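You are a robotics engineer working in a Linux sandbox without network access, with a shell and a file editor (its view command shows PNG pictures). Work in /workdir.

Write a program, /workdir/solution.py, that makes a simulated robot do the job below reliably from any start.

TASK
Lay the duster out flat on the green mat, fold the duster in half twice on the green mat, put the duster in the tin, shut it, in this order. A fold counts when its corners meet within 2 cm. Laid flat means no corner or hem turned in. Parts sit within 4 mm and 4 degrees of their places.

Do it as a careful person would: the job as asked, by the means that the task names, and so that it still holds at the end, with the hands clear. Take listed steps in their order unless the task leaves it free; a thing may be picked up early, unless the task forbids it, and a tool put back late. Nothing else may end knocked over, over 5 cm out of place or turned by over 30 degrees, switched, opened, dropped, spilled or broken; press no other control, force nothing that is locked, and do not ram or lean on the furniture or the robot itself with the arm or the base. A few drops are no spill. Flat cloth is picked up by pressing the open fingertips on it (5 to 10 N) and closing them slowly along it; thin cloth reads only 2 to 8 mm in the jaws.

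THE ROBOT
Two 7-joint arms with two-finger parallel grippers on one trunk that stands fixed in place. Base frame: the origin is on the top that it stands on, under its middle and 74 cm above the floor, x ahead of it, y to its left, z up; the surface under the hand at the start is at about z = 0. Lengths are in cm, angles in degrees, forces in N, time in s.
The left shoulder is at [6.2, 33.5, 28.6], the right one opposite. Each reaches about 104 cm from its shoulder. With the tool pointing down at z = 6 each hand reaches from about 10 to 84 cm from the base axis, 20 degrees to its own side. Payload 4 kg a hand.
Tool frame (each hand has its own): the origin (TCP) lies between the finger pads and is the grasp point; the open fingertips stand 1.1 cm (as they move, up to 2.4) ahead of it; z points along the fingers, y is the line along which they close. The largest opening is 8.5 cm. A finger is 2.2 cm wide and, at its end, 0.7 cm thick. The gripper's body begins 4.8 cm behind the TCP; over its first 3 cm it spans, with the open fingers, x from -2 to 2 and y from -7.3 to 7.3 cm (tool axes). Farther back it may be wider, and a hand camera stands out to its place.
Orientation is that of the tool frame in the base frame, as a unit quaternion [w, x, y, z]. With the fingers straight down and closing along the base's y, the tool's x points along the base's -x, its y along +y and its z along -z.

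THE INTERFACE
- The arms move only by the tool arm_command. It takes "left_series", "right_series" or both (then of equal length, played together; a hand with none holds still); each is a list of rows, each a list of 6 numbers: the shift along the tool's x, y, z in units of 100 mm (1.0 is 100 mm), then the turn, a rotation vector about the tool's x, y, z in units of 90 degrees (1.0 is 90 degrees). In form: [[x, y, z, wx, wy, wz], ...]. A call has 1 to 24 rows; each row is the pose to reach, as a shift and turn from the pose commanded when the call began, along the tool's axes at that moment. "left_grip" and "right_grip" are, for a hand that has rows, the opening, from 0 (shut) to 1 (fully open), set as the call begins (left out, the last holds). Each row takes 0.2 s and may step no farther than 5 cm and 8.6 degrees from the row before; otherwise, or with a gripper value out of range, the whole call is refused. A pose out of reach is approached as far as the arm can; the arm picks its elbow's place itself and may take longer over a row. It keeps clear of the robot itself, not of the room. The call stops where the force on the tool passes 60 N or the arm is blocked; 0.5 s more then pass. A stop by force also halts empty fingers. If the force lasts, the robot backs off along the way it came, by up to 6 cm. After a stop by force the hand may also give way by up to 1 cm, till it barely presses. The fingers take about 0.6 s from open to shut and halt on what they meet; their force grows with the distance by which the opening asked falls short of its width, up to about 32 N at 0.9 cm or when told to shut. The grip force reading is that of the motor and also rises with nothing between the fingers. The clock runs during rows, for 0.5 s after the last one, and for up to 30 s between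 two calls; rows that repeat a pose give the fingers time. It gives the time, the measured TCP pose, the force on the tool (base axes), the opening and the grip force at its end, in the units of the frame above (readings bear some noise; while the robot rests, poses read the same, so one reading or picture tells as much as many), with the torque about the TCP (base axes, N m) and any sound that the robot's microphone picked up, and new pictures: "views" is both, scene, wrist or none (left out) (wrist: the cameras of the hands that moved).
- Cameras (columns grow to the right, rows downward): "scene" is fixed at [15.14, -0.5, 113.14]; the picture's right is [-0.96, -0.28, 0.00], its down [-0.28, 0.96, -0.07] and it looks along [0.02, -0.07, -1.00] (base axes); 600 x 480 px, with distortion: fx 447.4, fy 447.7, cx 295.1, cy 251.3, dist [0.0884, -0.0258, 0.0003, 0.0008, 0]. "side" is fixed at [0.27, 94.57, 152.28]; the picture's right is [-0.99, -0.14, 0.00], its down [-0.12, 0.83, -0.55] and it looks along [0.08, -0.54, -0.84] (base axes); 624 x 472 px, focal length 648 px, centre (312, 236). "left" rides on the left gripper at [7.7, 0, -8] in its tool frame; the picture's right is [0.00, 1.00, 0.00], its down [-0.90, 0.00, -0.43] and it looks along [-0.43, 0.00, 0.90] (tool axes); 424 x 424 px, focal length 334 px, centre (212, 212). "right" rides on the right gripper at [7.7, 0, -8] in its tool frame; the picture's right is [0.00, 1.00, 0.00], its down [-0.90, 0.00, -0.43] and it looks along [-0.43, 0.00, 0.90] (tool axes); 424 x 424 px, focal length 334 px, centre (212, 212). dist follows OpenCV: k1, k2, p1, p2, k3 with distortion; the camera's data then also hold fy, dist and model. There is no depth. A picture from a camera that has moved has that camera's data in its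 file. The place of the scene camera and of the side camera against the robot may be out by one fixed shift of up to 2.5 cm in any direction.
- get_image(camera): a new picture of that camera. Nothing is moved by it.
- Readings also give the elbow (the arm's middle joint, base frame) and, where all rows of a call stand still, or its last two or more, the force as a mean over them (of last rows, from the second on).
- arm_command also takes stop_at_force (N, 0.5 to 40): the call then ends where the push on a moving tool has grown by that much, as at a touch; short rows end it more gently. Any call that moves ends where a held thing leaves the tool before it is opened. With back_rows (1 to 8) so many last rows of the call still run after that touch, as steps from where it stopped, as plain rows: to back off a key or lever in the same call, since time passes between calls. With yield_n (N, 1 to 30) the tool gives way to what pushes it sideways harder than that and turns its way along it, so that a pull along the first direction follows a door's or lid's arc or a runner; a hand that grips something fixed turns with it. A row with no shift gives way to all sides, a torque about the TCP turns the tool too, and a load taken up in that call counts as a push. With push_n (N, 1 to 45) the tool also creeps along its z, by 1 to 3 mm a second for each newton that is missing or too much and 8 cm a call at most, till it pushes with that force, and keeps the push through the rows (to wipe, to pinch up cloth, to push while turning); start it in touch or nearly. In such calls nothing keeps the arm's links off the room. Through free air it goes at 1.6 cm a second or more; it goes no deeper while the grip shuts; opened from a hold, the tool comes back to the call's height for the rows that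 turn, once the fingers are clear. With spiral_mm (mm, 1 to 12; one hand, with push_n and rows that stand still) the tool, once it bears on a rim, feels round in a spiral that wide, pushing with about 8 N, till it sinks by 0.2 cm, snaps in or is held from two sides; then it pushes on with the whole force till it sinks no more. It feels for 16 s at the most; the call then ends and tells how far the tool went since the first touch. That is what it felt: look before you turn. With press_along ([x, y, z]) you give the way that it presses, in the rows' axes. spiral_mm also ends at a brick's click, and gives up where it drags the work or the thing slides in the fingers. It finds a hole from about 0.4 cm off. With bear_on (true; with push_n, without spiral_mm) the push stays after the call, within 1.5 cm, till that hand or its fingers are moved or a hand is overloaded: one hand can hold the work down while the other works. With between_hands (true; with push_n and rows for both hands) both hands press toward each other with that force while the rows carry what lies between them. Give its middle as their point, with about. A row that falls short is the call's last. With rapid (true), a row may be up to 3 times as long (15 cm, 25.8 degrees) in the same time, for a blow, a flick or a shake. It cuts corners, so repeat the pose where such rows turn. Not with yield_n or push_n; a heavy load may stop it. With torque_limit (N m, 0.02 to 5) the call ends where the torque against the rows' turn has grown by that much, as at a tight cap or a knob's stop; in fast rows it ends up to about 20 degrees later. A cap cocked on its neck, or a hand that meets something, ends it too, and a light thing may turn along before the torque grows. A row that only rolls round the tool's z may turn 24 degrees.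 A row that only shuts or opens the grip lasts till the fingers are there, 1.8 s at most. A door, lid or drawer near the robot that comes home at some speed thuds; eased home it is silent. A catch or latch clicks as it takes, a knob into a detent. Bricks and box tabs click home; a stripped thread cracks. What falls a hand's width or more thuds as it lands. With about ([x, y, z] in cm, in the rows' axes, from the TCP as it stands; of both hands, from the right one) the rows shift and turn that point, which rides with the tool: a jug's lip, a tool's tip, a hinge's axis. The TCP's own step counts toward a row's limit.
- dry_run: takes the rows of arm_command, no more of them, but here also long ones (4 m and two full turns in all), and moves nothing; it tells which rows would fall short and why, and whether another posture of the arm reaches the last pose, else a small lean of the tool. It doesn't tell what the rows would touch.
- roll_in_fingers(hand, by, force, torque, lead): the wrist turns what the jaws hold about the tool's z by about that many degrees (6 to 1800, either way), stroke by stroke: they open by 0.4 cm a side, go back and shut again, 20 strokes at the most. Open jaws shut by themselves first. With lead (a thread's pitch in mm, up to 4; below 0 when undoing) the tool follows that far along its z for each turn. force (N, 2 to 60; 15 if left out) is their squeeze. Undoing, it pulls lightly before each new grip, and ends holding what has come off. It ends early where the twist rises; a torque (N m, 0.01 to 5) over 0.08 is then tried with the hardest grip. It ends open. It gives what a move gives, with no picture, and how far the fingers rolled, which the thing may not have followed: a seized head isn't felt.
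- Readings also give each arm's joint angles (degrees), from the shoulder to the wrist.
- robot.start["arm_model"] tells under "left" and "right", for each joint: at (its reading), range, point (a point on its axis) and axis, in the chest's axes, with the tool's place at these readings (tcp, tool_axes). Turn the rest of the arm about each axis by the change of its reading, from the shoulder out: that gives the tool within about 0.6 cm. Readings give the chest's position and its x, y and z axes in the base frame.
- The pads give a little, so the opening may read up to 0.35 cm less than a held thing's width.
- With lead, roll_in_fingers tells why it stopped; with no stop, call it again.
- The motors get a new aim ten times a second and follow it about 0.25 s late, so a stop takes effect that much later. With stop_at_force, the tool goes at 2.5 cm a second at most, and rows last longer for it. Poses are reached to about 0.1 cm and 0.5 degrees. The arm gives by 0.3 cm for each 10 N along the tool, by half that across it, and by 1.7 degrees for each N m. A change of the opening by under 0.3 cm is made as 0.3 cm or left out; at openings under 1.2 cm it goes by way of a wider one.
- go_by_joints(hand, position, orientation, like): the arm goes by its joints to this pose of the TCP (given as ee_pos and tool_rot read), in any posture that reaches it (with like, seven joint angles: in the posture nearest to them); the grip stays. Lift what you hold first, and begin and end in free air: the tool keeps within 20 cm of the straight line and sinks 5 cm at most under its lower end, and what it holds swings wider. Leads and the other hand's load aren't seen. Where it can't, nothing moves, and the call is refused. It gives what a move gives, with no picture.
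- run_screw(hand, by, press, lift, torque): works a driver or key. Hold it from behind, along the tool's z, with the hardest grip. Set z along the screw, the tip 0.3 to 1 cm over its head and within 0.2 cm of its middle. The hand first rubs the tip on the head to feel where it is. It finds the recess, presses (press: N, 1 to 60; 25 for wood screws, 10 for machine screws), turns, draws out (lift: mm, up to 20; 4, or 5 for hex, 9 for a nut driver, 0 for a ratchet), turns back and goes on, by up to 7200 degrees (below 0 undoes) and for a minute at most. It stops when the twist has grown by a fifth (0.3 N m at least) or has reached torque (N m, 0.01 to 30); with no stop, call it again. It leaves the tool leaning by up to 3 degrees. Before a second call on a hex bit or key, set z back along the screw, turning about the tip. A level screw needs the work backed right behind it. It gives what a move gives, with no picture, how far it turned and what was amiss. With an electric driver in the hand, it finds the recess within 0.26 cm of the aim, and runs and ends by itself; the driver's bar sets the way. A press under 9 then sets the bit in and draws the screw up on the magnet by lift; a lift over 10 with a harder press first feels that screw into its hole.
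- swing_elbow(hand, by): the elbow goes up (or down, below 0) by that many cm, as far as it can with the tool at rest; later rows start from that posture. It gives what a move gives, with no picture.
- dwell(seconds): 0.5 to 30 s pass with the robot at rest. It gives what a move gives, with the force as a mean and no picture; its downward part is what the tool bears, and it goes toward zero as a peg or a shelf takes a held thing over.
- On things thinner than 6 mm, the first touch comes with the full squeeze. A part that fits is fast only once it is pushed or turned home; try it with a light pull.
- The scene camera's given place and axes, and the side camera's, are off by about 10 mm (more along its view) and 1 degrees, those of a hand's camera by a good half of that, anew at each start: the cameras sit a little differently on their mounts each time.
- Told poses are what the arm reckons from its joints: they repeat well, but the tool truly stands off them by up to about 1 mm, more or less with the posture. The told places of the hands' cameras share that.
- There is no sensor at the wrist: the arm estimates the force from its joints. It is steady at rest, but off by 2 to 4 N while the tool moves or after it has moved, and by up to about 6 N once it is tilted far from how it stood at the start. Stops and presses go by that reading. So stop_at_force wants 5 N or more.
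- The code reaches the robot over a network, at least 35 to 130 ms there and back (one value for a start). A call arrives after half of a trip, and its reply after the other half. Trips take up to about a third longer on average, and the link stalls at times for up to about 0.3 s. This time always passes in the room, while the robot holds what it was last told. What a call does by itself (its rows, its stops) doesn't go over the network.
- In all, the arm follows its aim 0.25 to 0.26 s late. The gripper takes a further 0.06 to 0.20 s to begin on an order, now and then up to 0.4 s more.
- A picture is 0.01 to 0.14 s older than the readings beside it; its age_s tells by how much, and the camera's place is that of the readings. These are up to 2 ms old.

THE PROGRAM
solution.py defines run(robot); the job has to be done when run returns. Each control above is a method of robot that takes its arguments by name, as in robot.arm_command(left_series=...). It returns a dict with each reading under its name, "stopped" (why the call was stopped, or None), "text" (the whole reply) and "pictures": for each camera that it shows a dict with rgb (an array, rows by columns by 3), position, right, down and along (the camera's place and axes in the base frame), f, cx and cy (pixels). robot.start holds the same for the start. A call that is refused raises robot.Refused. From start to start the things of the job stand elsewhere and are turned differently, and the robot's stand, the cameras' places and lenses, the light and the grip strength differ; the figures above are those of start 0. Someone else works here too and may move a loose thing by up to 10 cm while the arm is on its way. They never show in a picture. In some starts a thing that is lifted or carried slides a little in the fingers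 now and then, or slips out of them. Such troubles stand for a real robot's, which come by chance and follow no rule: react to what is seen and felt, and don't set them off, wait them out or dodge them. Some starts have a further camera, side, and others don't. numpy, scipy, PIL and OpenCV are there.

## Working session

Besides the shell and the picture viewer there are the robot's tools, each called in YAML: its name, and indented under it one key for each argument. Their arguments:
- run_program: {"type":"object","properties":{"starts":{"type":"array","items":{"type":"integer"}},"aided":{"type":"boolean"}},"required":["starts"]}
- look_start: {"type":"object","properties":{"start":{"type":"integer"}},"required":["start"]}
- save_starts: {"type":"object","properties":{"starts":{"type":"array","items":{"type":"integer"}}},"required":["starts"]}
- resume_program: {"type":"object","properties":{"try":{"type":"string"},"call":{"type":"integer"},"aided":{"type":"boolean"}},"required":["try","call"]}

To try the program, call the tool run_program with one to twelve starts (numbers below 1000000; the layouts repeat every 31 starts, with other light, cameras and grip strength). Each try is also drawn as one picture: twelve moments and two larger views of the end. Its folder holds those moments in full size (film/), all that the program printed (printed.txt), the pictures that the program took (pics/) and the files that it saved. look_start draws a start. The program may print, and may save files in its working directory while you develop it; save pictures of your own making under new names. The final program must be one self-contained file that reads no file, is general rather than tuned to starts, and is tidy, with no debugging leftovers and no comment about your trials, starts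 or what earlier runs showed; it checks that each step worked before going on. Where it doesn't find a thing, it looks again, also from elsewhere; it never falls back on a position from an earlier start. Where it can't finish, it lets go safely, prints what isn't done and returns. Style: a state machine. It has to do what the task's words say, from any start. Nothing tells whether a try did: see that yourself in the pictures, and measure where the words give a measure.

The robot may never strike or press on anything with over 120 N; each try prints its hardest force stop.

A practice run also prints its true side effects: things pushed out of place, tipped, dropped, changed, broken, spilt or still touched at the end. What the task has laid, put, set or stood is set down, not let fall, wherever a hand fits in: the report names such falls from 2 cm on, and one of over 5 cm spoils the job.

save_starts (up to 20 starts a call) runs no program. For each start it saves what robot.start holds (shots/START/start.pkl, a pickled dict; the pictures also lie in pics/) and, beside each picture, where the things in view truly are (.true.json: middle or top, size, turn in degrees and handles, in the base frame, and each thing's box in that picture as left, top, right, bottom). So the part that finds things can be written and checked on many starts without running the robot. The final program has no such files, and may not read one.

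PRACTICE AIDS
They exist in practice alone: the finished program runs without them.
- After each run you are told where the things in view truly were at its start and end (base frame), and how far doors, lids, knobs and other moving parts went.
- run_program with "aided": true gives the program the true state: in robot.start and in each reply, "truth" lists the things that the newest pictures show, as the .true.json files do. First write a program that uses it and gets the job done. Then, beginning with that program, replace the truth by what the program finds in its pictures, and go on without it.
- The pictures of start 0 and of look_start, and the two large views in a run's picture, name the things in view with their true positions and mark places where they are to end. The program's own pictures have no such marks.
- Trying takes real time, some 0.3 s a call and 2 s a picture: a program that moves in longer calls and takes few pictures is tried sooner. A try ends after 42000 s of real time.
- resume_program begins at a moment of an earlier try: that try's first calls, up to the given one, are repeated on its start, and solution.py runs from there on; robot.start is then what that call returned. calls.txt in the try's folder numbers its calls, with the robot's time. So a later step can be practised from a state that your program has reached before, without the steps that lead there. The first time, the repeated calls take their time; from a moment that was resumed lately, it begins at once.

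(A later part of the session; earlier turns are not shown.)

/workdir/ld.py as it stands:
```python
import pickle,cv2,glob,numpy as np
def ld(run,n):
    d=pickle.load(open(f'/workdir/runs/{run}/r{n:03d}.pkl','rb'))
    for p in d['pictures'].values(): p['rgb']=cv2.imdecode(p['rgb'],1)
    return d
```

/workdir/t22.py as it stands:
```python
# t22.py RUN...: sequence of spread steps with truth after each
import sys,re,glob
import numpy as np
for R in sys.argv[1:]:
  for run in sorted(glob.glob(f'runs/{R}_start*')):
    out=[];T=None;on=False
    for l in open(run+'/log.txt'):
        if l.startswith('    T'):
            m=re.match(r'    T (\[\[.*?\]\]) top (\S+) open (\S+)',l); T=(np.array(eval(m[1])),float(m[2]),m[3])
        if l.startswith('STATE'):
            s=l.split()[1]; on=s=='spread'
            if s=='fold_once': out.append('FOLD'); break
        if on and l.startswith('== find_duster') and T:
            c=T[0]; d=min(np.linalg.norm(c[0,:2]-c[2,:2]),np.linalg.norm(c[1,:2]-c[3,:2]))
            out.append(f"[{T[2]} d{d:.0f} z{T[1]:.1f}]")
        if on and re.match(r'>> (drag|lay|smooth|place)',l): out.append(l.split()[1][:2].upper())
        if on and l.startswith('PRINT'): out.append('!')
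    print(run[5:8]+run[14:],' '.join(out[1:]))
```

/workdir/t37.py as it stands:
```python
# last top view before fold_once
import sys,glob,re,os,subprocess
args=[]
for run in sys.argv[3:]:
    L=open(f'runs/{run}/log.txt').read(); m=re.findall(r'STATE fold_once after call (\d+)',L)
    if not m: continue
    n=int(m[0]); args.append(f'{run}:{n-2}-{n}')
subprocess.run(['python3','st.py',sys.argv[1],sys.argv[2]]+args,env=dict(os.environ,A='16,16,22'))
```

```bash
cd /workdir; cat dev/sight.py dev/eyes.py dev/scene.py; diff dev_047/hands.py dev/hands.py
```

```text
# ---------------------------------------------------------------- pictures

CAMERA_PLACE = np.array([7.7, 0, -8.0])
CAMERA_AIM = np.array([-0.33, 0, 0.944])
MOUNT_ERROR = (0.5, 0.5, 0.7, 0.5, 0.5, 0.5)
MAT_SIDE = 37.1
TINT_LEVEL = {"yellow": 0.33, "green": 0.22, "blue": 0.25}
FIXED_BALLS = (np.vstack([np.linspace(a, b, 2 + int(dist(a, b) / 2)) for a, b, _ in FIXED_RODS]),
               np.hstack([np.full(2 + int(dist(a, b) / 2), r) for a, b, r in FIXED_RODS]))


def white_gains(rgb):
    """Channel gains that make the greyish parts of a picture grey."""
    pixels = rgb.reshape(-1, 3).astype(float)
    top, low = pixels.max(1), pixels.min(1)
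    greys = pixels[(top - low < 0.25 * top) & (top > 40) & (top < 245)]
    if len(greys) < 1000:
        return np.ones(3)
    return 1 / np.median(greys / greys.mean(1, keepdims=True), axis=0)


class Sight:
    """One picture: its camera, how yellow, green and blue it is, and where the robot hides the room."""

    def __init__(self, picture, gains, fix, balls, opening=None):
        self.told_place = np.array(picture["position"], float)
        self.told_axes = np.array([picture["right"], picture["down"], picture["along"]], float).T
        self.focal = np.array([picture["f"], picture.get("fy", picture["f"])], float)
        self.middle = np.array([picture["cx"], picture["cy"]], float)
        self.lens = picture.get("dist", (0,) * 5)
        self.correct(fix)
        r, g, b = cv2.GaussianBlur((picture["rgb"] * gains).astype(np.float32), (0, 0), 0.7).transpose(2, 0, 1)
        top = np.max([r, g, b], axis=0) + 10
        self.tint = {"yellow": np.minimum(r - b, 1.3 * (g - b)) / top, "green": np.minimum(g - r, 2 * (g - b)) / top,
                     "blue": np.minimum(b - r, 1.6 * (b - g)) / top}
        self.clear = np.pad(np.ones(np.array(r.shape) - 6, np.uint8), 3)
        for centre, radius in zip(*balls):
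            depth = (centre - self.place) @ self.axes[:, 2]
            if depth > max(radius, 0.5 * dist(centre, self.place)):
                size = radius * self.focal[0] * dist(centre, self.place) / depth**2
                cv2.circle(self.clear, self.pixels(centre).round().astype(int).tolist(), int(size), 0, -1)
        if opening is not None:
            rows, columns = np.indices(r.shape) - self.middle[::-1, None, None]
            self.clear[(rows > 25 + 3 * opening) & (abs(columns) > 13 * opening - 18) | (rows > 180)] = 0

    def correct(self, fix):
        """Shifts (cm) and turns (degrees) the camera in its own axes."""
        self.place = self.told_place + self.told_axes @ fix[:3]
        self.axes = self.told_axes @ Rot.from_rotvec(fix[3:], degrees=True).as_matrix()

    def pixels(self, points):
        p = (points - self.place) @ self.axes
        x, y = np.clip(np.moveaxis(p[..., :2] / np.maximum(p[..., 2:], 1e-3), -1, 0), -1.5, 1.5)
        k1, k2, p1, p2, k3 = self.lens
        r = np.minimum(x * x + y * y, 1.2)
        gain = 1 + k1 * r + k2 * r**2 + k3 * r**3
        bent = [x * gain + 2 * p1 * x * y + p2 * (r + 2 * x * x), y * gain + p1 * (r + 2 * y * y) + 2 * p2 * x * y]
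        return np.stack(bent, -1) * self.focal + self.middle

    def ground(self, pixels, z):
        """Where the rays of a hand camera's pixels meet the level z."""
        rays = np.c_[(pixels - self.middle) / self.focal, np.ones(len(pixels))] @ self.axes.T
        return self.place[:2] + rays[:, :2] * ((z - self.place[2]) / np.minimum(rays[:, 2:], -1e-3))

    def sample(self, points, colour, blue_hides):
        """Whether each point of a grid has the colour, and whether it can be seen."""
        at = self.pixels(points).astype(np.float32)
        clear = self.clear.copy()
        if colour == "yellow" and blue_hides:
            clear[cv2.dilate(np.uint8(self.tint["blue"] > TINT_LEVEL["blue"]), None, iterations=2) > 0] = 0
        return (cv2.remap(self.tint[colour], at, None, cv2.INTER_LINEAR) > TINT_LEVEL[colour],
                cv2.remap(clear, at, None, cv2.INTER_NEAREST) > 0)

    def outline(self, colour):
        """Pixels on the outer edges of a colour's large patches, where nothing lies over them."""
        fine = np.uint8(cv2.resize(self.tint[colour], None, fx=3, fy=3) > TINT_LEVEL[colour])
        fine = cv2.morphologyEx(fine, cv2.MORPH_CLOSE, cv2.getStructuringElement(cv2.MORPH_ELLIPSE, (25, 25)))
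        patches = cv2.findContours(fine, cv2.RETR_EXTERNAL, cv2.CHAIN_APPROX_NONE)[0]
        points = np.vstack([np.zeros((0, 2))] + [p[::8, 0] for p in patches if len(p) > 300]) / 3 - 1 / 3
        plain = self.clear.copy()
        for other in {"yellow", "blue"} - {colour}:
            plain[self.tint[other] > TINT_LEVEL[other]] = 0
        columns, rows = points.round().astype(int).T
        return points[cv2.erode(plain, None, iterations=4)[rows, columns] > 0]


class Chart:
    """A view of one colour from straight above, merged from sights."""

    def __init__(self, sights, colour, centre, reach, cell, z=0.3, blue_hides=True):
        self.cell, self.origin = cell, np.asarray(centre[:2], float) - reach
        steps = np.arange(0, 2 * reach, cell)
        self.xy = np.stack(np.meshgrid(steps, steps), -1) + self.origin
        points = np.dstack([self.xy, np.full(self.xy.shape[:2], z)])
        coloured, visible = np.array([s.sample(points, colour, blue_hides) for s in sights]).swapaxes(0, 1)
        self.seen = visible.any(0)
        self.seen[[0, -1]] = self.seen[:, [0, -1]] = False
        self.mask = self.seen & (coloured | ~visible).all(0)

    def places(self, cells):
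        return self.origin + np.asarray(cells) * self.cell

    def read(self, grid, xy):
        cells = np.clip(np.round((np.asarray(xy) - self.origin) / self.cell).astype(int), 0, len(grid) - 1)
        return grid[cells[..., 1], cells[..., 0]]

    def disc(self, radius):
        n = int(round(radius / self.cell))
        return np.uint8(np.hypot(*np.mgrid[-n:n + 1, -n:n + 1]) <= n + 0.3)

    def keep_largest(self, gap):
        """Drops all but the largest patch, with its narrow gaps and its holes filled."""
        closed = cv2.morphologyEx(np.uint8(self.mask), cv2.MORPH_CLOSE, self.disc(gap))
        patches = cv2.findContours(closed, cv2.RETR_EXTERNAL, cv2.CHAIN_APPROX_NONE)[0]
        self.rim, filled = np.zeros((0, 2)), np.zeros_like(closed)
        if patches:
            rim = max(patches, key=cv2.contourArea)
            self.rim = self.places(rim[:, 0])
            cv2.drawContours(filled, [rim], 0, 1, -1)
        self.mask = filled > 0
        self.area = self.mask.sum() * self.cell**2
        return self


def bounding(points, top=0.0):
    centre, size, yaw = cv2.minAreaRect(np.float32(points))
    return Rect(centre, yaw, size, top)


def calibrate(sights, mat):
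    """The mat, and each hand camera's small offset on its mount, from the mat's edges in several sights."""
    edges = [(hand, s, s.outline("green")) for hand, s in sights]
    edges = [(hand, s, e[abs(mat.outside(s.ground(e, mat.top))) < 2.5]) for hand, s, e in edges]

    def unpack(v):
        return Rect(v[:2], v[2], v[3:5], mat.top), {"left": v[5:11], "right": v[11:]}

    def misfit(v, limit):
        rect, fixes = unpack(v)
        parts = [v[5:] / np.tile(MOUNT_ERROR, 2), [7 * (rect.size.mean() - MAT_SIDE)]]
        for hand, s, e in edges:
            s.correct(fixes[hand])
            parts.append(limit * np.tanh(rect.outside(s.ground(e, rect.top)) / limit) / 0.6)
        return np.hstack(parts)

    v = np.r_[mat.centre, mat.yaw, mat.size, np.zeros(12)]
    for limit in (2.0, 0.3):
        v = least_squares(misfit, v, args=(limit,), max_nfev=40).x
    return unpack(v)


def find_squares(sights, side, centre, reach, least):
    """Blue squares near a place, best first, each with whether it has a knob in its middle."""
    chart, cloth = (Chart(sights, colour, centre, reach + side, 0.5, 2.0, False) for colour in ("blue", "yellow"))
    plain = chart.seen & ~chart.mask & ~cloth.mask
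    votes = np.float32(chart.mask) - plain
    offsets = np.stack(np.meshgrid(*[np.arange(-32, 33) * chart.cell] * 2), -1)
    yaws, scores = np.arange(0, 90, 6), []
    for yaw in yaws:
        outside = Rect((0, 0), yaw, side).outside(offsets)
        kernel = (outside < 0) - 0.5 * ((outside > 1) & (outside < 3.5))
        scores.append(cv2.filter2D(votes, -1, kernel / (outside < 0).sum(), borderType=cv2.BORDER_CONSTANT))
    scores, found = np.array(scores) * (np.linalg.norm(chart.xy - centre, axis=-1) < reach), []
    while len(found) < 2 and scores.max() > least:
        k, row, column = np.unravel_index(scores.argmax(), scores.shape)
        square = Rect(chart.xy[row, column], yaws[k], side)
        scores[:, square.outside(chart.xy) < 0.35 * side] = 0
        middle = np.linalg.norm(chart.xy - square.centre, axis=-1) < 4
        found.append((square, (middle & plain).sum() * chart.cell**2 > 2))
    return found


def knob_in(sight, centre, reach):
    """The place of the roundest knob-sized gap in a blue patch, or None."""
    chart, cloth = (Chart([sight], colour, centre, reach, 0.15, 6.5, False) for colour in ("blue", "yellow"))
    blue = cv2.morphologyEx(np.uint8(chart.mask), cv2.MORPH_CLOSE, chart.disc(0.4))
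    count, labels = cv2.connectedComponents(1 - blue, connectivity=4)
    knobs = []
    for gap in (labels == k for k in range(1, count)):
        area = gap.sum() * chart.cell**2
        if 2.5 < area < 13 and cloth.mask[gap].mean() < 0.3:
            middle, radius = cv2.minEnclosingCircle(np.float32(chart.xy[gap]))
            knobs.append((area / (np.pi * radius**2), middle))
    roundness, middle = max(knobs, default=(0, None))
    return np.array(middle) if roundness > 0.55 else None


def fit_box(sights, guess, top):
    """Fits the outline of a blue box to the sights; gives it with the share of its outline that fits."""
    levels = np.linspace(0, top, 5)
    rays = np.hstack([[s.ground(e, z) for z in levels] for s in sights for e in [s.outline("blue")]])
    rays = rays[:, abs(guess.outside(rays).min(0)) < 2.5]
    if rays.shape[1] < 30:
        return guess, 0.0

    def misfit(v):
        return np.r_[Rect(v[:2], v[2], v[3]).outside(rays).min(0), v[3] - guess.size[0]]

    v = np.r_[guess.centre, guess.yaw, guess.size[0]]
    for scale in (0.6, 0.08):
        v = least_squares(misfit, v, loss="cauchy", f_scale=scale, max_nfev=40).x
    box = Rect(v[:2], v[2], v[3], top)
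    fitting = rays[-1, abs(misfit(v)[:-1]) < 0.2] - box.centre
    return box, len(np.unique(np.degrees(np.arctan2(fitting[:, 1], fitting[:, 0])) // 15)) / 24


# ---------------------------------------------------------------- looking

class Eyes:
    """Takes pictures, from wherever a thing can be seen best."""

    def __init__(self, robot, arms):
        self.robot, self.arms = robot, arms
        self.gains = {name: white_gains(p["rgb"]) for name, p in robot.start["pictures"].items()}
        self.fixes = {name: np.zeros(6) for name in self.gains}

    def hiding(self, but=None):
        """Balls round the robot's parts, except for one hand."""
        parts = [FIXED_BALLS]
        for hand in HANDS:
            centres, radii = self.arms.balls(hand)
            first = len(HAND_BALLS) if hand == but else 0
            parts.append((centres[0, first:], radii[first:]))
        return np.vstack([c for c, _ in parts]), np.hstack([r for _, r in parts])

    def snap(self, camera, close=False):
        if camera in HANDS:
            self.arms.hold([camera], 1, views="wrist")
            picture, opening = self.arms.reading["pictures"][camera], self.arms.width(camera)
        else:
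            picture, opening = self.robot.get_image(camera=camera)["pictures"][camera], None
        return Sight(picture, self.gains[camera], self.fixes[camera], ((), ()) if close else self.hiding(camera), opening)

    def viewpoint(self, hand, xy, height, reach, yaw=None):
        """The pose from which a hand's camera best sees a round place on the table."""
        poses = np.array([pose((0, 0), 0, y, lean, y) for y in range(0, 360, 15) for lean in (-32, -20, -8, 4, 16)])
        tcp, rot = frames(poses)
        eye, aim = tcp + rot @ CAMERA_PLACE, rot @ CAMERA_AIM
        wanted = np.r_[xy[:2], 0] + aim * height / aim[:, 2:]
        poses[:, :3] = wanted - eye
        poses = unwound(hand, poses)
        ring = np.array([np.r_[xy[:2] + reach * unit(a), 0] for a in range(0, 360, 30)])
        other = self.arms.balls(OTHER[hand])
        centres, radii = np.vstack([FIXED_BALLS[0], other[0][0]]), np.r_[FIXED_BALLS[1], other[1]]
        hidden = [np.mean([(rod_distance(centres, e, p) < radii).any() for p in ring]) for e in wanted]
        here = self.arms.where(hand)
        turn = abs(poses[:, 3] - here[3]) / 150 if yaw is None else abs(nearest(poses[:, 3], yaw) - yaw) / 30
        cost = (2 * np.maximum(SAFE_GAP + 1 - room_for(hand, poses, self.arms.boxes, other), 0) + turn
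                + 3 * np.array(hidden) + np.degrees(np.arccos(-aim[:, 2])) / 20
                + np.maximum(abs(posture(hand, poses)[0][:, 6]) - 130, 0) / 10)
        return poses[cost.argmin()]

    def look(self, hand, xy, height, reach=10.0, yaw=None):
        self.arms.travel(hand, self.viewpoint(hand, xy, height, reach, yaw), grip={hand: FULL_OPENING})
        return self.snap(hand)


# ---------------------------------------------------------------- the things

PARK = {"left": pose((20, 62), 31, 60), "right": pose((46, -36), 24, 0)}
ROOM = [Rect((115, 0), 0, (100, 400), 200), Rect((0, -111), 0, (400, 100), 200), Rect((50, 92), 0, (28, 100), 32)]
SEARCH = np.array([(36, -20), (42, 4), (30, -40), (18, -14), (24, 18)], float)
TIN_SIDE, TIN_HEIGHT, TIN_WALL = 18.6, 5.0, 0.5
LID_HEIGHT = 1.5


class Scene:
    """Finds the things and keeps where they were last seen."""

    def __init__(self, arms, eyes):
        self.arms, self.eyes = arms, eyes
        self.mat = self.tin = self.lid = self.duster = None
        self.mind()

    def mind(self, *boxes):
        """Sets which boxes the arms keep clear of, besides the room."""
        self.arms.boxes = ROOM + list(boxes)

    def park(self, hand):
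        if dist(self.arms.where(hand)[:3], PARK[hand][:3]) > 2:
            self.arms.travel(hand, unwound(hand, PARK[hand]))

    def overview(self, colour, least):
        """A colour's largest patch on the work top, from the fixed camera, if need be with the arms aside."""
        for aside in ((), HANDS):
            for hand in aside:
                self.park(hand)
            chart = Chart([self.eyes.snap("scene")], colour, (25, -10), 48, 0.5).keep_largest(2.0)
            if chart.area > least:
                return chart
        return None

    def find_mat(self):
        """Finds the mat, and by it how the hand cameras sit on their mounts."""
        seen = self.overview("green", 700)
        if seen is None:
            raise Trouble("the mat is not in sight")
        rough = bounding(seen.rim, 0.2)
        corner = max(rough.corners(), key=lambda c: c[0] - c[1])
        near = corner + (rough.centre - corner) * 0.35
        views = {"left": ((near, 32, 8, -140), (near, 26, 8, 50), (rough.centre, 56, 18, -40)),
                 "right": ((rough.centre, 56, 18, 70), (near, 26, 8, -30), (near, 32, 8, 170))}
        sights = []
        for hand, places in views.items():
            self.park(OTHER[hand])
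            sights += [(hand, self.eyes.look(hand, *place)) for place in places]
        wide = Chart([sights[2][1], sights[3][1]], "green", rough.centre, 35, 0.4).keep_largest(1.5)
        if wide.area < 700:
            raise Trouble("the mat is not in sight")
        mat, fixes = calibrate(sights, bounding(wide.rim, 0.2))
        self.mat = mat.facing(0)
        self.eyes.fixes.update(fixes)

    def find_boxes(self):
        """Finds the tin and its lid, from as many places as that takes."""
        self.park("left")
        sights = []
        for place in SEARCH:
            sights.append(self.eyes.look("right", place, 62, 20))
            found = {knob: square for square, knob in find_squares(sights, TIN_SIDE, (30, -15), 45, 0.45)}
            if len(found) == 2:
                self.tin, self.lid = fit_box(sights, found[False], TIN_HEIGHT)[0], fit_box(sights, found[True], LID_HEIGHT)[0]
                return self.mind(self.tin, self.lid)
        raise Trouble("the tin and its lid are not both in sight")

    def measure(self, box):
        """Looks closely at a box that was seen before, and follows it if it has been moved."""
        self.park("left")
        for turn in (None, None, 120):
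            sight = self.eyes.look("right", box.centre, 32 + box.top, 12, turn and self.arms.where("right")[3] + turn)
            before = box.centre
            if self.follow(box, [sight]) > 0.6 and dist(box.centre, before) < 4:
                return sight
        self.find_boxes()
        raise Trouble("the tin or its lid was not where it had been")

    def find_knob(self):
        """The place of the lid's knob, however the lid lies, as seen from straight above."""
        self.park("left")
        for place in ((self.tin.centre + self.lid.centre) / 2, self.tin.centre, self.lid.centre, *SEARCH):
            for height, reach in ((56, 28), (32, 9)):
                place = place if place is None else knob_in(self.eyes.look("right", place, height, reach / 2), place, reach)
            if place is not None:
                return place
        raise Trouble("the lid is not in sight")

    @staticmethod
    def follow(box, sights):
        """Fits a box's place to sights; gives the share of its outline that they bear out."""
        guesses = [box] + [square for square, _ in find_squares(sights, TIN_SIDE, box.centre, 13, 0.15)[:1]]
        fit, share = max((fit_box(sights, guess, box.top) for guess in guesses), key=lambda f: f[1])
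        if share > 0.25:
            box.centre, box.yaw = fit.centre, nearest(fit.yaw, box.yaw, 90)
        return share

    def find_duster(self):
        """The duster's outline, from as many places as it takes to see nearly all of it."""
        if self.duster is None:
            seen = self.overview("yellow", 40)
            self.duster = SEARCH[0] if seen is None else seen.rim.mean(0)
        hand = "left" if self.duster[1] < -8 and self.duster[0] < 25 else "right"
        self.park(OTHER[hand])
        sights, places = [], list(SEARCH)
        while len(sights) < 3 and places:
            yaw = self.arms.where(hand)[3] + 110 if sights else None
            sights.append(self.eyes.look(hand, self.duster, 48, 16, yaw))
            outline = Outline(sights, self.duster, 30)
            if outline.area < 60:
                sights, self.duster = [], places.pop(0)
                continue
            self.duster = outline.centre
            if outline.open.mean() > 0.95:
                break
        if not sights:
            self.duster = None
            raise Trouble("the duster is not in sight")
        return outline

    def support(self, xy):
        """The height of what cloth lies on at a place."""
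        return self.lid.top if self.lid.outside(xy) < 1 else 0.0
9c9
< Pinch = namedtuple("Pinch", "depth opening push askew aside layers leeway", defaults=[0, 0.0, 0.0, 24])
---
> Pinch = namedtuple("Pinch", "depth opening push askew aside layers lead leeway", defaults=[0, 0.0, 0.0, 0.0, 24])
13,14c13,14
< AT_CREASE = Pinch(1.1, 3.6, 7.5, 90, 0.0, 0.25)
< AT_PACKET = Pinch(1.7, 5.2, 10.0, 90, 0.0, 0.62)
---
> AT_CREASE = Pinch(1.1, 3.6, 7.5, 90, layers=0.25)
> AT_PACKET = Pinch(1.7, 5.2, 10.0, 90, layers=0.62, lead=0.25)
20,21c20,24
< # How far from the crease it goes in, where it closes to a slot that combs the layers out, and where it grips them.
< SCOOP_ENTRY, COMB_START, COMB_END, COMB_SLOT = 4.8, 6.8, 10.0, 0.42
---
> # How far from the crease it goes in, the slots that it closes to while it combs the layers out, and how far it combs.
> SCOOP_ENTRY, COMB_SLOTS, COMB_WAY = 4.8, (0.7, 0.5, 0.38), 3.0
> # Its depth, height and tilt on the way in, and on the way out if it has got nothing.
> ENTRY_PATH = ((-13, 9, -12), (-4, 2.5, -38), (-1.5, 1.3, SCOOP_TILT), (SCOOP_DEPTH, 1.3, SCOOP_TILT))
> EXIT_PATH = ((-1, 1.5, -42), (-3, 5, -30), (-3, 11, 0))
117c120
<             if self.arms.pinch(hand, p, pinch.opening, pinch.push, inward) and self.arms.width(hand) > least:
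---
>             if self.arms.pinch(hand, p, pinch.opening, pinch.push, inward, pinch.lead) and self.arms.width(hand) > least:
128,129c131,132
<     def scoop(self, outline, shape):
<         """Takes all layers at a shape's near edge by their faces; gives the place on that edge where it holds them.
---
>     def scoop(self, outline, shape, aside):
>         """Takes all layers at a shape's near edge by their faces, so far aside of its crease; gives the edge's place.
137,138c140,141
<             return [np.r_[corner + depth * way + aside * side, z, yaw + share * RAISE_TURN, share * RAISE_LEAN @ shape.axes()]
<                     for depth, aside, z, share in path]
---
>             return [np.r_[corner + depth * way + off * side, z, yaw + share * RAISE_TURN, share * RAISE_LEAN @ shape.axes()]
>                     for depth, off, z, share in path]
140c143
<         def close(aside, *widths):
---
>         def close(*widths):
143a147,154
>         def comb():
>             close(4.5, 2.5, 1.2)
>             for slot in COMB_SLOTS:
>                 close(slot)
>                 arms.move({"right": reaching(aside + COMB_WAY, opening=slot)}, step=0.6, stop_at_force=8)
>                 arms.hold(["right"], 2, grip={"right": 1.3})
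>                 arms.move({"right": reaching(aside, opening=1.3)}, step=1.2)
> 
145,147c156,158
<         corner = outline.rim_toward(shape.at(0, COMB_END - FOLDED / 2), shape.yaw + 180) - COMB_END * side
<         entry = [reaching(SCOOP_ENTRY, depth, z, tilt=tilt, roll=SCOOP_ROLL)
<                  for depth, z, tilt in ((-13, 9, -12), (-4, 2.5, -38), (-1.5, 1.3, SCOOP_TILT), (SCOOP_DEPTH, 1.3, SCOOP_TILT))]
---
>         edge = outline.rim_toward(shape.at(0, aside - FOLDED / 2), shape.yaw + 180)
>         corner = edge - aside * side
>         entry = [reaching(SCOOP_ENTRY, depth, z, tilt=tilt, roll=SCOOP_ROLL) for depth, z, tilt in ENTRY_PATH]
150c161
<         yaw, aside = arms.where("left")[3], COMB_END
---
>         yaw = arms.where("left")[3]
154c165
<         slide = [reaching((SCOOP_ENTRY + COMB_START) / 2, roll=0.6 * SCOOP_ROLL), reaching(COMB_START, roll=7)]
---
>         slide = [reaching((aside + SCOOP_ENTRY) / 2, roll=SCOOP_ROLL / 2), reaching(aside)]
157,160c168
<             close(COMB_START, 4.5, 2.5, 1.2, COMB_SLOT)
<             arms.move({"right": reaching(aside, opening=COMB_SLOT)}, step=0.6, stop_at_force=8)
<             aside += (arms.where("right") - reaching(aside, opening=COMB_SLOT))[:2] @ side
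<             close(aside, 0)
---
>             comb()
162a171,172
>         if under:
>             close(0)
166,168c176,177
<                 close(aside, 2.5)
<                 away = [reaching(aside, depth, z, 2.5, tilt) for depth, z, tilt in ((-1, 1.5, -42), (-3, 5, -30), (-3, 11, 0))]
<                 arms.move({"right": away}, step=1.2)
---
>                 close(2.5)
>                 arms.move({"right": [reaching(aside, depth, z, 2.5, tilt) for depth, z, tilt in EXIT_PATH]}, step=1.2)
170c179
<         return corner + aside * side
---
>         return edge
```

```bash
cd /workdir; ls; ls tries 2>/dev/null | tail -14; cat t19.py; python3 t19.py 048; python3 t44.py 048 | head -60
```

```text
__pycache__
c.py
cal1.pkl
cal31.pkl
cal35.pkl
cal4.pkl
cal8.pkl
common.py
dev
dev_016
dev_025
dev_028
dev_029
dev_030
dev_031
dev_037
dev_038
dev_039
dev_040
dev_041
dev_043
dev_044
dev_045
dev_046
dev_047
dev_048
drift.py
e.py
e1.py
e2.py
e3.py
f19.txt
f3.txt
ff.sh
final.py
fl.py
k1.py
k2.py
k3.py
k4.py
k5.py
ld.py
lg.py
m.png
m0.png
m1.png
m2.png
mk.sh
mon.py
o.py
off.py
pics
pk.py
runs
shots
show.py
show2.py
sl.py
solution.py
st.py
start0
sub.py
sw.py
t1.py
t10.py
t11.py
t12.py
t13.py
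t14.py
t15.py
t16.py
t17.py
t18.py
t19.py
t2.py
t20.py
t21.py
t22.py
t23.py
t24.py
t25.py
t26.py
t27.py
t28.py
t29.py
t3.py
t30.py
t31.py
t32.py
t33.py
t34.py
t35.py
t36.py
t37.py
t38.py
t39.py
t4.py
t40.py
t41.py
t42.py
t43.py
t44.py
t45.py
t46.py
t47.py
t48.py
t49.py
t5.py
t6.py
t7.py
t8.py
t9.py
tr.py
v.py
w.py
z.py
# corner offsets (against the mean of the two lowest layers) per stage
import sys,glob,re,ast,numpy as np
np.set_printoptions(precision=1,suppress=True,floatmode='fixed',sign=' ')
for d in sorted(glob.glob(f'runs/{sys.argv[1]}_start*'),key=lambda s:int(s.split('start')[-1])):
    st=None; out=[]; order=None; pend=False; S=''; yaw=None
    for l in open(d+'/log.txt'):
        if l.startswith('STATE'): st=l.split()[1]; pend=True
        if l.startswith('>> V aside') and not S: S=l.split()[3]+'/'+l.split()[5]
        if l.startswith('>> S'): S+=' '+l[3:].strip()
        if l.startswith('    B tin ['): tin=np.array(ast.literal_eval(l[l.index('['):l.index(']')+1])); ty=float(l.split(']')[1].split()[0])
        if l.startswith('    T'):
            T=np.array(ast.literal_eval(l[6:l.index(' top')]))
            if st=='fold_once' and order is None and T[:,0].max()>25: pass
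            if st=='spread' or (st=='fold_once' and False): F=T
            if pend and st=='fold_twice':
                near=np.argsort(T[:,1])[:2]; far=np.argsort(T[:,1])[2:]
                o=[near[np.argmin(T[near,2])],near[np.argmax(T[near,2])],far[np.argmax(T[far,2])],far[np.argmin(T[far,2])]]
                order=o; out.append('f1 '+str((T[o[1]]-T[o[0]])[:2])+str((T[o[2]]-T[o[3]])[:2])); pend=False
            if pend and st in('check_folds','check_tin') and order:
                pend=False; P=T[order]; D=np.linalg.norm(P[:,None]-P,axis=-1).max(); R=P-P[3]
                if st=='check_tin':
                    c=P[:,:2].mean(0)-tin[:2]; a=np.degrees(np.arctan2(c[1],c[0]))-135; a=ty+90*round((a-ty)/90); a=np.radians(a)
                    R[:,:2]=R[:,:2]@np.array([[np.cos(a),-np.sin(a)],[np.sin(a),np.cos(a)]]); b=(P[3,:2]-tin[:2])@np.array([[np.cos(a),-np.sin(a)],[np.sin(a),np.cos(a)]])
                out.append(f'{st[6:9]} {D:.1f} '+''.join(str(r[:2]) for r in R[:3])+(f' z{R[:3,2].max():.1f}' if st!='check_tin' else ' at'+str(b)))
    print(d[14:].ljust(3),S.ljust(12),' | '.join(out))
341 9.0/4.8 S0   f1 [ 0.4 -0.1][-0.3  0.3] | fol 1.2 [ 0.5  0.3][ 0.3  0.9][-0.1 -0.2] z0.8 | tin 2.4 [-1.4 -1.9][-1.2 -0.5][-1.8 -0.9] at[-6.0  7.3] | tin 2.4 [-1.4 -1.9][-1.1 -0.5][-1.8 -0.9] at[-6.0  7.3] | tin 2.4 [-1.4 -1.9][-1.1 -0.5][-1.8 -0.9] at[-6.0  7.3] | tin 2.4 [-1.4 -1.9][-1.1 -0.5][-1.8 -0.9] at[-6.0  7.3]
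342 9.0/4.8      f1 [ 0.3 -0.2][-0.3 -0.3] | fol 4.9 [ 1.5  2.2][ 2.6  3.6][-0.3 -0.3] z0.2
343 9.0/4.8 S0   f1 [ 0.0  0.0][-0.3 -0.1] | fol 0.6 [ 0.1  0.1][ 0.1  0.1][ 0.0 -0.4] z0.5 | tin 1.1 [ 0.5 -0.6][ 0.5 -0.6][-0.3  0.0] at[-6.6  7.8]
344 9.0/4.8 S0   f1 [-0.2  0.3][ 0.1  0.0] | fol 0.9 [ 0.2  0.4][ 0.0  0.7][ 0.1 -0.2] z0.6 | tin 3.5 [-1.6 -3.0][-0.3 -0.4][-1.5 -1.2] at[-6.7  6.4]
347 9.0/4.8 S0   f1 [ 0.1  0.0][-1.4  0.7] | fol 2.2 [-1.0  1.4][-1.0  2.0][-1.4  1.2] z0.4 | tin 3.2 [-0.4  2.1][-0.4  2.7][-2.4  0.3] at[-6.4  3.7]
348 9.0/4.8 S0   f1 [ 0.4 -0.2][ 0.1 -0.3] | fol 1.2 [-0.2 -1.0][ 0.7 -0.2][ 0.1 -0.5] z0.4 | tin 1.3 [ 0.4 -1.0][ 0.8  0.2][-0.1 -0.2] at[-6.8  6.5]
350 9.0/4.8      f1 [-1.9 -1.2][-0.1  0.0] | fol 4.0 [ 3.4  1.9][ 2.7  2.7][ 0.0 -0.1] z0.2
353 9.0/4.8      f1 [ 0.1 -0.2][ 0.1 -0.1] | fol 1.9 [ 1.3  0.4][ 1.2  1.3][ 0.1 -0.2] z0.4
356 9.0/4.8      f1 [-0.2 -0.1][-0.5  1.4] | fol 4.6 [ 2.4  2.2][ 2.8  3.6][ 0.2  2.0] z0.7
363 9.0/4.8 S0   f1 [ 0.2 -0.4][-0.3 -0.4] | fol 1.5 [ 0.3 -0.9][-0.3 -0.1][ 0.0 -0.5] z1.2 | tin 1.5 [ 0.9 -0.5][ 0.5  0.4][-0.1  0.1] at[-7.2  6.6] | tin 1.5 [ 0.9 -0.5][ 0.5  0.4][-0.1  0.1] at[-7.2  6.6] | tin 1.5 [ 0.9 -0.6][ 0.4  0.4][-0.1  0.1] at[-7.2  6.5] | tin 1.5 [ 0.7 -0.6][ 0.4  0.4][-0.2  0.1] at[-7.0  6.7]
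364 9.0/4.8 S0   f1 [ 0.5  0.2][ 0.2 -0.1] | fol 1.0 [-0.3  0.0][-0.2  0.6][ 0.1 -0.3] z0.8 | tin 3.3 [-1.3 -1.9][-1.1 -1.0][-2.4 -2.3] at[-5.7  7.6]
368 9.0/4.8 S0   f1 [ 0.1 -0.2][ 0.0 -0.4] | fol 0.9 [ 0.0 -0.7][-0.2  0.0][ 0.0 -0.3] z0.6 | tin 2.3 [-0.1 -2.2][ 0.8 -0.8][-0.6 -0.9] at[-6.5  8.3] | tin 2.3 [-0.0 -2.2][ 0.8 -0.8][-0.6 -0.9] at[-6.5  8.4] | tin 2.3 [-0.0 -2.2][ 0.8 -0.8][-0.6 -0.9] at[-6.5  8.4]
048 341 D1.2 lw 0.24 w0.60/0.1 F 4.3 w0.43/0.1 F 3.9 w0.41/0.1 F 4.2 172
048 342 D4.9 lw 0.27 w0.61/0.1 F 2.7 w0.31/3.2 F 7.3 w0.31/2.9 F 6.3 195
048 343 D0.8 lw 0.4 w0.67/0.1 F 0.3 w0.35/0.2 F 1.2 w0.40/0.4 F 0.9 155
048 344 D0.9 lw 0.84 w0.48/0.1 F 1.2 w0.41/0.2 F 2.8 w0.41/0.2 F 1.8 170
048 347 D2.2 lw 0.23 w0.68/0.2 F 1.6 w0.47/0.0 F 2.1 w0.36/0.8 F 4.2 188
048 348 D1.2 lw 0.87 w0.49/0.1 F-0.2 w0.61/0.1 F-0.1 w0.42/0.2 F 0.3 155
048 350 D4.0 lw 0.73 w0.49/0.3 F 2.6 w0.49/0.0 F 0.6 w0.40/0.1 F 2.1 165
048 353 D1.9 lw 0.84 w0.61/0.1 F 2.0 w0.47/0.7 F 2.8 w0.40/0.6 F 2.9 153
048 356 D4.6 lw 0.24 w0.63/0.1 F 1.7 w0.33/2.2 F 5.8 w0.33/1.5 F 5.5 268
048 363 D1.5 lw 0.4 w0.56/0.0 F 0.5 w0.53/0.0 F 0.5 w0.36/0.3 F 1.4 178
048 364 D1.0 lw 0.27 w0.59/0.0 F 2.4 w0.39/0.5 F 3.1 w0.35/1.4 F 3.7 196
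048 368 D0.9 lw 0.75 w0.68/0.1 F 0.1 w0.48/0.1 F-0.1 w0.40/0.2 F 0.5 158
```

```bash
cd /workdir; for r in 045 046 047 048; do python3 t42.py $r; done; cat t48.py; python3 t49.py 048; cat t49.py
```

```text
045 157  o5.0 p12.0 tilt6.0 w [0.41] 0.37 chg 4.5 in -0.4 -0.4 -0.5 -0.4 -0.4 -0.4 z 2.41 2.52 2.58 2.63 2.67 2.69 2.80
045 158  o5.0 p12.0 tilt6.1 w [0.53] 0.53 chg 1.9 in -0.3 -0.5 -0.6 -0.6 -0.8 -0.9 z 2.49 2.66 2.70 2.77 2.79 2.81 2.89
045 160  o4.0 p12.0 tilt7.3 w [0.48] 0.48 chg 1.7 in -0.3 -0.2 -0.3 -0.4 -0.5 z 2.70 2.76 2.80 2.81 2.79 2.91
045 161  o4.4 p12.0 tilt6.7 w [0.14, 0.14, 0.4] 0.32 chg 3.5 in -0.5 -0.5 -0.4 -0.5 -0.7 z 2.71 2.71 2.79 2.79 2.83 2.88
045 162  o5.0 p12.0 tilt6.1 w [0.36] 0.36 chg 6.2 in -0.4 -0.2 -0.2 -0.4 -0.5 -0.6 z 2.54 2.61 2.70 2.75 2.85 2.91 2.99
045 163  o5.0 p12.0 tilt6.1 w [0.63] 0.63 chg 4.2 in -0.2 -0.1 -0.0 -0.1 -0.2 -0.3 z 3.29 3.28 2.75 2.85 2.90 2.98 3.18
045 165  o4.0 p12.0 tilt7.4 w [0.48] 0.48 chg 0.7 in -0.3 -0.3 -0.3 -0.4 -0.5 z 2.68 2.75 2.75 2.76 2.76 2.84
045 167  o4.0 p12.0 tilt7.4 w [0.52] 0.52 chg 2.1 in -0.4 -0.5 -0.4 -0.4 -0.5 z 2.68 2.72 2.75 2.77 2.77 2.83
045 169  o5.0 p12.0 tilt6.0 w [0.43] 0.43 chg 2.6 in -0.4 -0.5 -0.6 -0.5 -0.4 -0.7 z 2.55 2.60 2.69 2.75 2.75 2.78 2.88
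045 181  o4.0 p12.0 tilt7.3 w [0.37] 0.31 chg 2.1 in -0.3 -0.4 -0.3 -0.2 -0.4 z 2.70 2.75 2.77 2.78 2.79 2.86
046 192 S0 o5.9 p15.0 tilt5.2 w [0.41, 0.67] 0.67 chg 2.7 in -0.4 -0.5 -0.4 -0.3 -0.1 +0.0 -0.2 z 2.37 2.41 2.52 2.66 2.70 2.75 2.76 2.87
046 254 S0 o5.9 p15.0 tilt5.2 w [0.53, 0.84] 0.84 chg 1.3 in -0.4 -0.5 -0.1 -0.3 +0.1 +0.1 -0.3 z 2.36 2.39 2.50 2.69 2.70 2.75 2.75 2.85
047 314 S0 o5.2 p13.0 tilt6.0 w [0.96] 0.96 chg 0.9 in +0.1 -0.2 -0.1 -0.2 +0.0 +0.3 +0.2 z 2.51 2.50 2.57 2.66 2.72 2.73 2.79 2.84
047 339 S0 o5.2 p13.0 tilt6.0 w [0.4] 0.4 chg 4.1 in +0.1 -0.1 -0.2 -0.1 +0.0 +0.3 -0.0 z 2.56 2.53 2.64 2.67 2.76 2.79 2.79 2.97
048 341 S0 o5.2 p10.0 tilt6.0 w [0.43] 0.43 chg 1.8 in +0.1 +0.0 +0.0 +0.2 +0.1 +0.2 +0.0 z 2.54 2.51 2.63 2.72 2.77 2.75 2.82 2.91
048 343 S0 o5.2 p10.0 tilt6.0 w [1.12] 1.12 chg 1.8 in +0.1 -0.1 -0.1 -0.2 -0.1 +0.0 +0.2 z 2.54 2.52 2.56 2.67 2.73 2.75 2.80 2.86
048 344 S0 o5.2 p10.0 tilt6.0 w [0.36] 0.36 chg 2.9 in +0.1 -0.1 +0.1 +0.0 -0.0 +0.3 +0.0 z 2.58 2.54 2.62 2.70 2.75 2.75 2.82 2.88
048 347 S0 o5.2 p13.0 tilt6.0 w [0.39] 0.39 chg 2.2 in +0.1 -0.2 +0.0 -0.3 -0.1 +0.0 -0.1 z 2.53 2.51 2.58 2.69 2.73 2.76 2.80 2.85
048 348 S0 o5.2 p13.0 tilt6.0 w [0.99] 0.99 chg 0.4 in +0.2 -0.3 -0.3 -0.3 +0.0 -0.1 +0.1 z 2.45 2.50 2.54 2.63 2.70 2.74 2.77 2.84
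048 363 S0 o5.2 p13.0 tilt6.0 w [0.89] 0.89 chg 0.6 in +0.1 -0.1 -0.2 -0.2 +0.1 +0.2 +0.3 z 2.52 2.50 2.59 2.67 2.73 2.75 2.79 2.86
048 364 S0 o5.2 p10.0 tilt6.0 w [0.43] 0.43 chg 3.0 in +0.1 -0.2 -0.2 -0.1 +0.0 +0.1 -0.1 z 2.53 2.49 2.56 2.65 2.71 2.75 2.81 2.86
048 368 S0 o5.2 p13.0 tilt6.0 w [0.75] 0.75 chg 1.5 in +0.1 -0.2 -0.2 -0.3 -0.0 -0.1 +0.1 z 2.50 2.49 2.57 2.66 2.71 2.77 2.78 2.87
# fingertip heights and torque through the packet pinch
import sys,glob,re,ast,numpy as np
from ld import ld
from scipy.spatial.transform import Rotation as Rot
for run in sys.argv[1:]:
    st=None; out=[]; n=0
    for l in open(f'runs/{run}/log.txt'):
        if l.startswith('STATE'): st=l.split()[1]
        m=re.match(r'(\d+) \w+ t=',l)
        if m: n=int(m[1]); push='push_n' in l and 'grip' in l
        if st=='stow' and l.startswith('    r [') and push:
            d=ld(run,n); w,x,y,z=d['right_tool_rot']; R=Rot.from_quat([x,y,z,w]).as_matrix(); p=np.array(d['right_ee_pos']); o=d['right_grip_width']
            back=5.7-np.sqrt(5.7**2-max(o/2-.7,0)**2); tips=[p+(2.3-back)*R[:,2]+s*(o/2+.2)*R[:,1] for s in(1,-1)]; tips.sort(key=lambda t:t[1])
            F=d['right_wrist_force']; M=d['right_wrist_torque']
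            out.append(f'{o:.1f}:{tips[0][2]:.2f}/{tips[1][2]:.2f} F{F[1]:.0f},{F[2]:.0f} M{M[0]:.2f}')
    print(run[9:],' | '.join(out[:7]), o)
048.343  f1 0.4 | slack 0.40 bulge 0.63 area 0.12 qmin 0.00 side 27.0 | diag 38.4 open 0.98 top 1.6 cz 0.9 n4
048.342  f1 0.9 | slack 0.94 bulge 0.46 area 0.57 qmin 0.00 side 27.0 | diag 38.1 open 0.97 top 1.7 cz 1.0 n6
048.348  f1 1.0 | slack 0.30 bulge 0.33 area 0.45 qmin 0.91 side 27.4 | diag 38.6 open 0.98 top 1.6 cz 1.1 n4
048.341  f1 1.0 | slack 0.07 bulge 0.52 area 0.36 qmin 0.74 side 27.4 | diag 38.2 open 0.97 top 1.7 cz 1.3 n5
048.344  f1 1.0 | slack 0.96 bulge 0.36 area 1.18 qmin 0.86 side 26.9 | diag 38.3 open 0.98 top 1.6 cz 1.1 n5
048.363  f1 1.0 | slack 0.37 bulge 0.31 area 0.40 qmin 0.92 side 27.3 | diag 38.4 open 0.99 top 1.5 cz 1.0 n5
048.353  f1 1.0 | slack 0.70 bulge 0.48 area 0.16 qmin 0.00 side 27.0 | diag 38.3 open 0.98 top 1.7 cz 1.1 n4
048.364  f1 1.0 | slack -0.02 bulge 0.30 area 0.20 qmin 0.71 side 27.5 | diag 38.5 open 0.99 top 1.6 cz 1.3 n5
048.368  f1 1.2 | slack 0.44 bulge 0.32 area 0.49 qmin 0.82 side 27.0 | diag 38.3 open 0.97 top 1.6 cz 1.0 n4
048.356  f1 1.5 | slack 0.96 bulge 0.86 area 0.16 qmin 0.00 side 26.0 | diag 38.0 open 0.99 top 1.8 cz 0.9 n13
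048.347  f1 1.8 | slack 0.68 bulge 0.67 area 0.16 qmin 0.00 side 26.5 | diag 38.3 open 0.98 top 1.5 cz 0.9 n6
048.350  f1 2.4 | slack 1.37 bulge 0.61 area 0.89 qmin 0.82 side 25.5 | diag 36.1 open 0.96 top 2.1 cz 0.8 n4
import sys,glob,re,ast,numpy as np
rows=[]
for r in sys.argv[1:]:
  for d in sorted(glob.glob(f'runs/{r}_start*')):
    st=None; rec=None; f1=None; k=0
    for l in open(d+'/log.txt'):
        if l.startswith('STATE'):
            st=l.split()[1]; k+=st=='spread'
            if st=='fold_once' and rec is None: rec=(fl,a,q,Tl,op,top,k,sides)
        if l.startswith('== find_duster'): a=float(re.search(r'\(a([\d.]+)',l)[1])
        if l.startswith('== flaws'):
            fl=[float(x) for x in l.split('-> [')[1].strip(' ]\n').split()]; q=[float(x) for x in re.findall(r'q([\d.]+)',l)]
            P=np.array([ast.literal_eval(x) for x in re.findall(r'Tip\((\[.*?\])',l)]); sides=np.linalg.norm(P-np.roll(P,1,0),axis=1)
        if l.startswith('    T'):
            T=Tl=np.array(ast.literal_eval(l[6:l.index(' top')])); op=float(l.split(' open ')[1].split()[0]); top=float(l.split(' top ')[1].split()[0])
            if st=='fold_twice' and f1 is None and rec:
                o=np.argsort(T[:,1]); f1=max(np.linalg.norm(T[o[0]]-T[o[1]]),np.linalg.norm(T[o[2]]-T[o[3]]))
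    if rec and f1:
        fl,a,q,T,op,top,k,sides=rec; dg=min(np.linalg.norm(T[0,:2]-T[2,:2]),np.linalg.norm(T[1,:2]-T[3,:2]))
        rows.append((f1,f'{r}.{d[14:]:4} f1 {f1:.1f} | slack {fl[0]:.2f} bulge {fl[1]:.2f} area {40*(.985-a*784/27.8**2):.2f} qmin {min(q):.2f} side {sides.min():.1f} | diag {dg:.1f} open {op:.2f} top {top:.1f} cz {T[:,2].max():.1f} n{k}'))
for x in sorted(rows): print(x[1])
```

```bash
cd /workdir; python3 t37.py 420 3 048_start350 048_start356 048_start347 045_start162 045_start161 047_start337; python3 t22.py 048 | cut -c1-260
```

```text
048341 DR [0.67 d23 z4.8] LA [0.96 d37 z1.7] [0.93 d36 z2.3] [0.97 d38 z1.7] PL [0.97 d38 z1.7] FOLD
048342 DR [0.67 d22 z3.5] LA [0.98 d38 z1.6] [0.94 d35 z2.3] [0.98 d38 z1.5] [0.97 d38 z1.5] [0.98 d38 z1.6] PL [0.97 d38 z1.7] FOLD
048343 DR [0.53 d23 z4.6] LA [0.98 d38 z1.6] PL [0.98 d38 z1.6] FOLD
048344 DR [0.65 d26 z4.8] LA [0.98 d38 z1.6] PL [0.98 d38 z1.6] SM [0.98 d38 z1.6] FOLD
048347 DR [0.52 d17 z5.5] LA [0.98 d36 z1.5] [0.96 d35 z1.6] [0.98 d37 z1.6] [0.98 d36 z1.6] [0.99 d37 z1.6] PL [0.98 d38 z1.5] FOLD
048348 DR [0.7 d21 z3.7] LA [0.98 d39 z1.6] PL [0.98 d39 z1.6] FOLD
048350 DR [0.69 d21 z3.9] LA [0.98 d38 z1.7] PL [0.96 d36 z2.1] FOLD
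048353 DR [0.75 d22 z3.0] LA [0.98 d38 z1.6] PL [0.98 d38 z1.7] FOLD
048356 DR [0.37 d7 z4.7] LA [0.81 d29 z2.0] SM [0.87 d30 z2.6] SM [0.88 d30 z2.6] SM [0.88 d35 z3.4] SM [0.88 d31 z2.5] SM [0.94 d36 z2.4] [0.93 d35 z2.4] [0.95 d37 z2.4] [0.93 d36 z2.4] [0.97 d38 z2.0] PL [0.93 d35 z2.1] SM [0.94 d36 z3.3] PL [0.99 d38 z1.8] 
048363 DR [0.68 d25 z3.9] LA [0.98 d38 z1.6] [0.95 d36 z2.5] [0.98 d38 z1.5] PL [0.99 d38 z1.5] FOLD
048364 DR ! [0.74 d28 z3.8] LA [0.92 d27 z2.5] LA [0.98 d38 z1.7] PL [0.99 d38 z1.6] FOLD
048368 DR [0.7 d20 z3.5] LA [0.94 d38 z1.9] PL [0.97 d38 z1.6] FOLD
```

View /workdir/m.png

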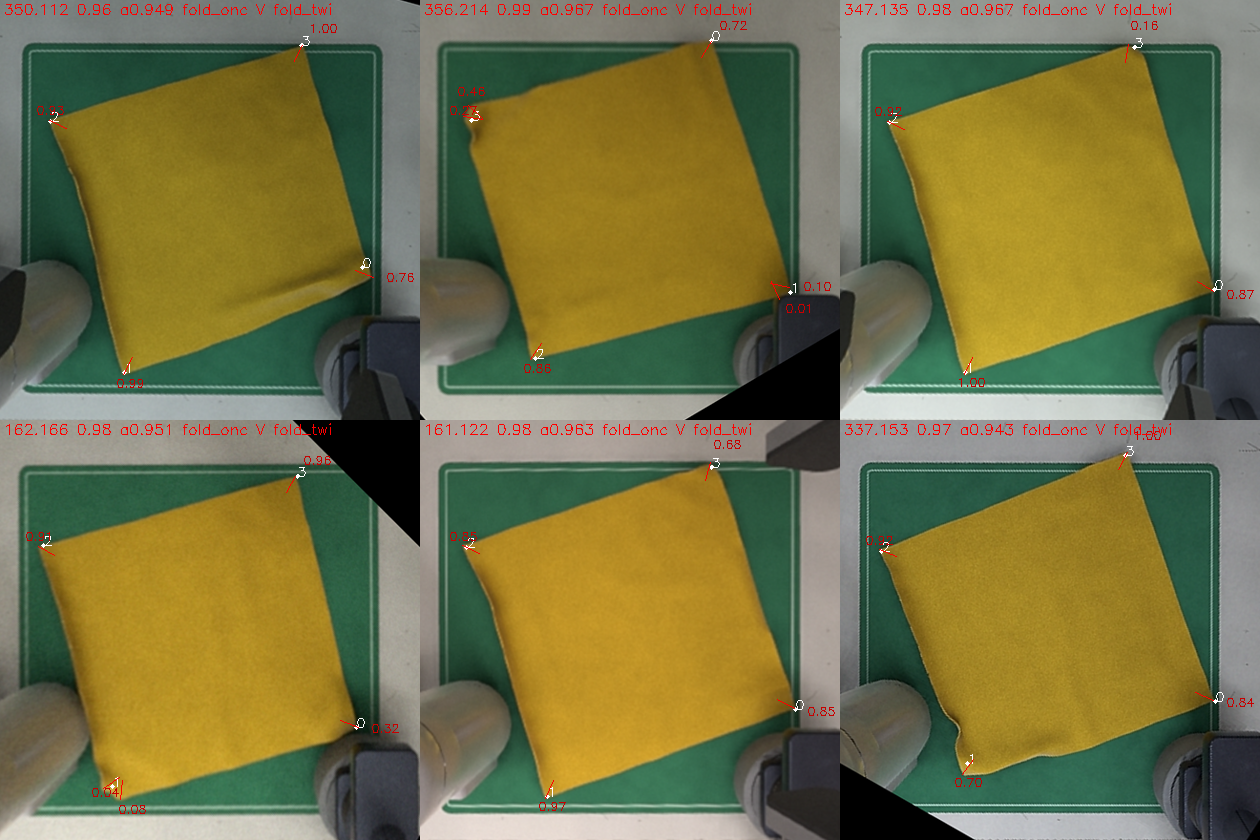

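```bash
cd /workdir; cat t37.py; cat ld.py
```

```text
# last top view before fold_once
import sys,glob,re,os,subprocess
args=[]
for run in sys.argv[3:]:
    L=open(f'runs/{run}/log.txt').read(); m=re.findall(r'STATE fold_once after call (\d+)',L)
    if not m: continue
    n=int(m[0]); args.append(f'{run}:{n-2}-{n}')
subprocess.run(['python3','st.py',sys.argv[1],sys.argv[2]]+args,env=dict(os.environ,A='16,16,22'))
import pickle,cv2,glob,numpy as np
def ld(run,n):
    d=pickle.load(open(f'/workdir/runs/{run}/r{n:03d}.pkl','rb'))
    for p in d['pictures'].values(): p['rgb']=cv2.imdecode(p['rgb'],1)
    return d
```

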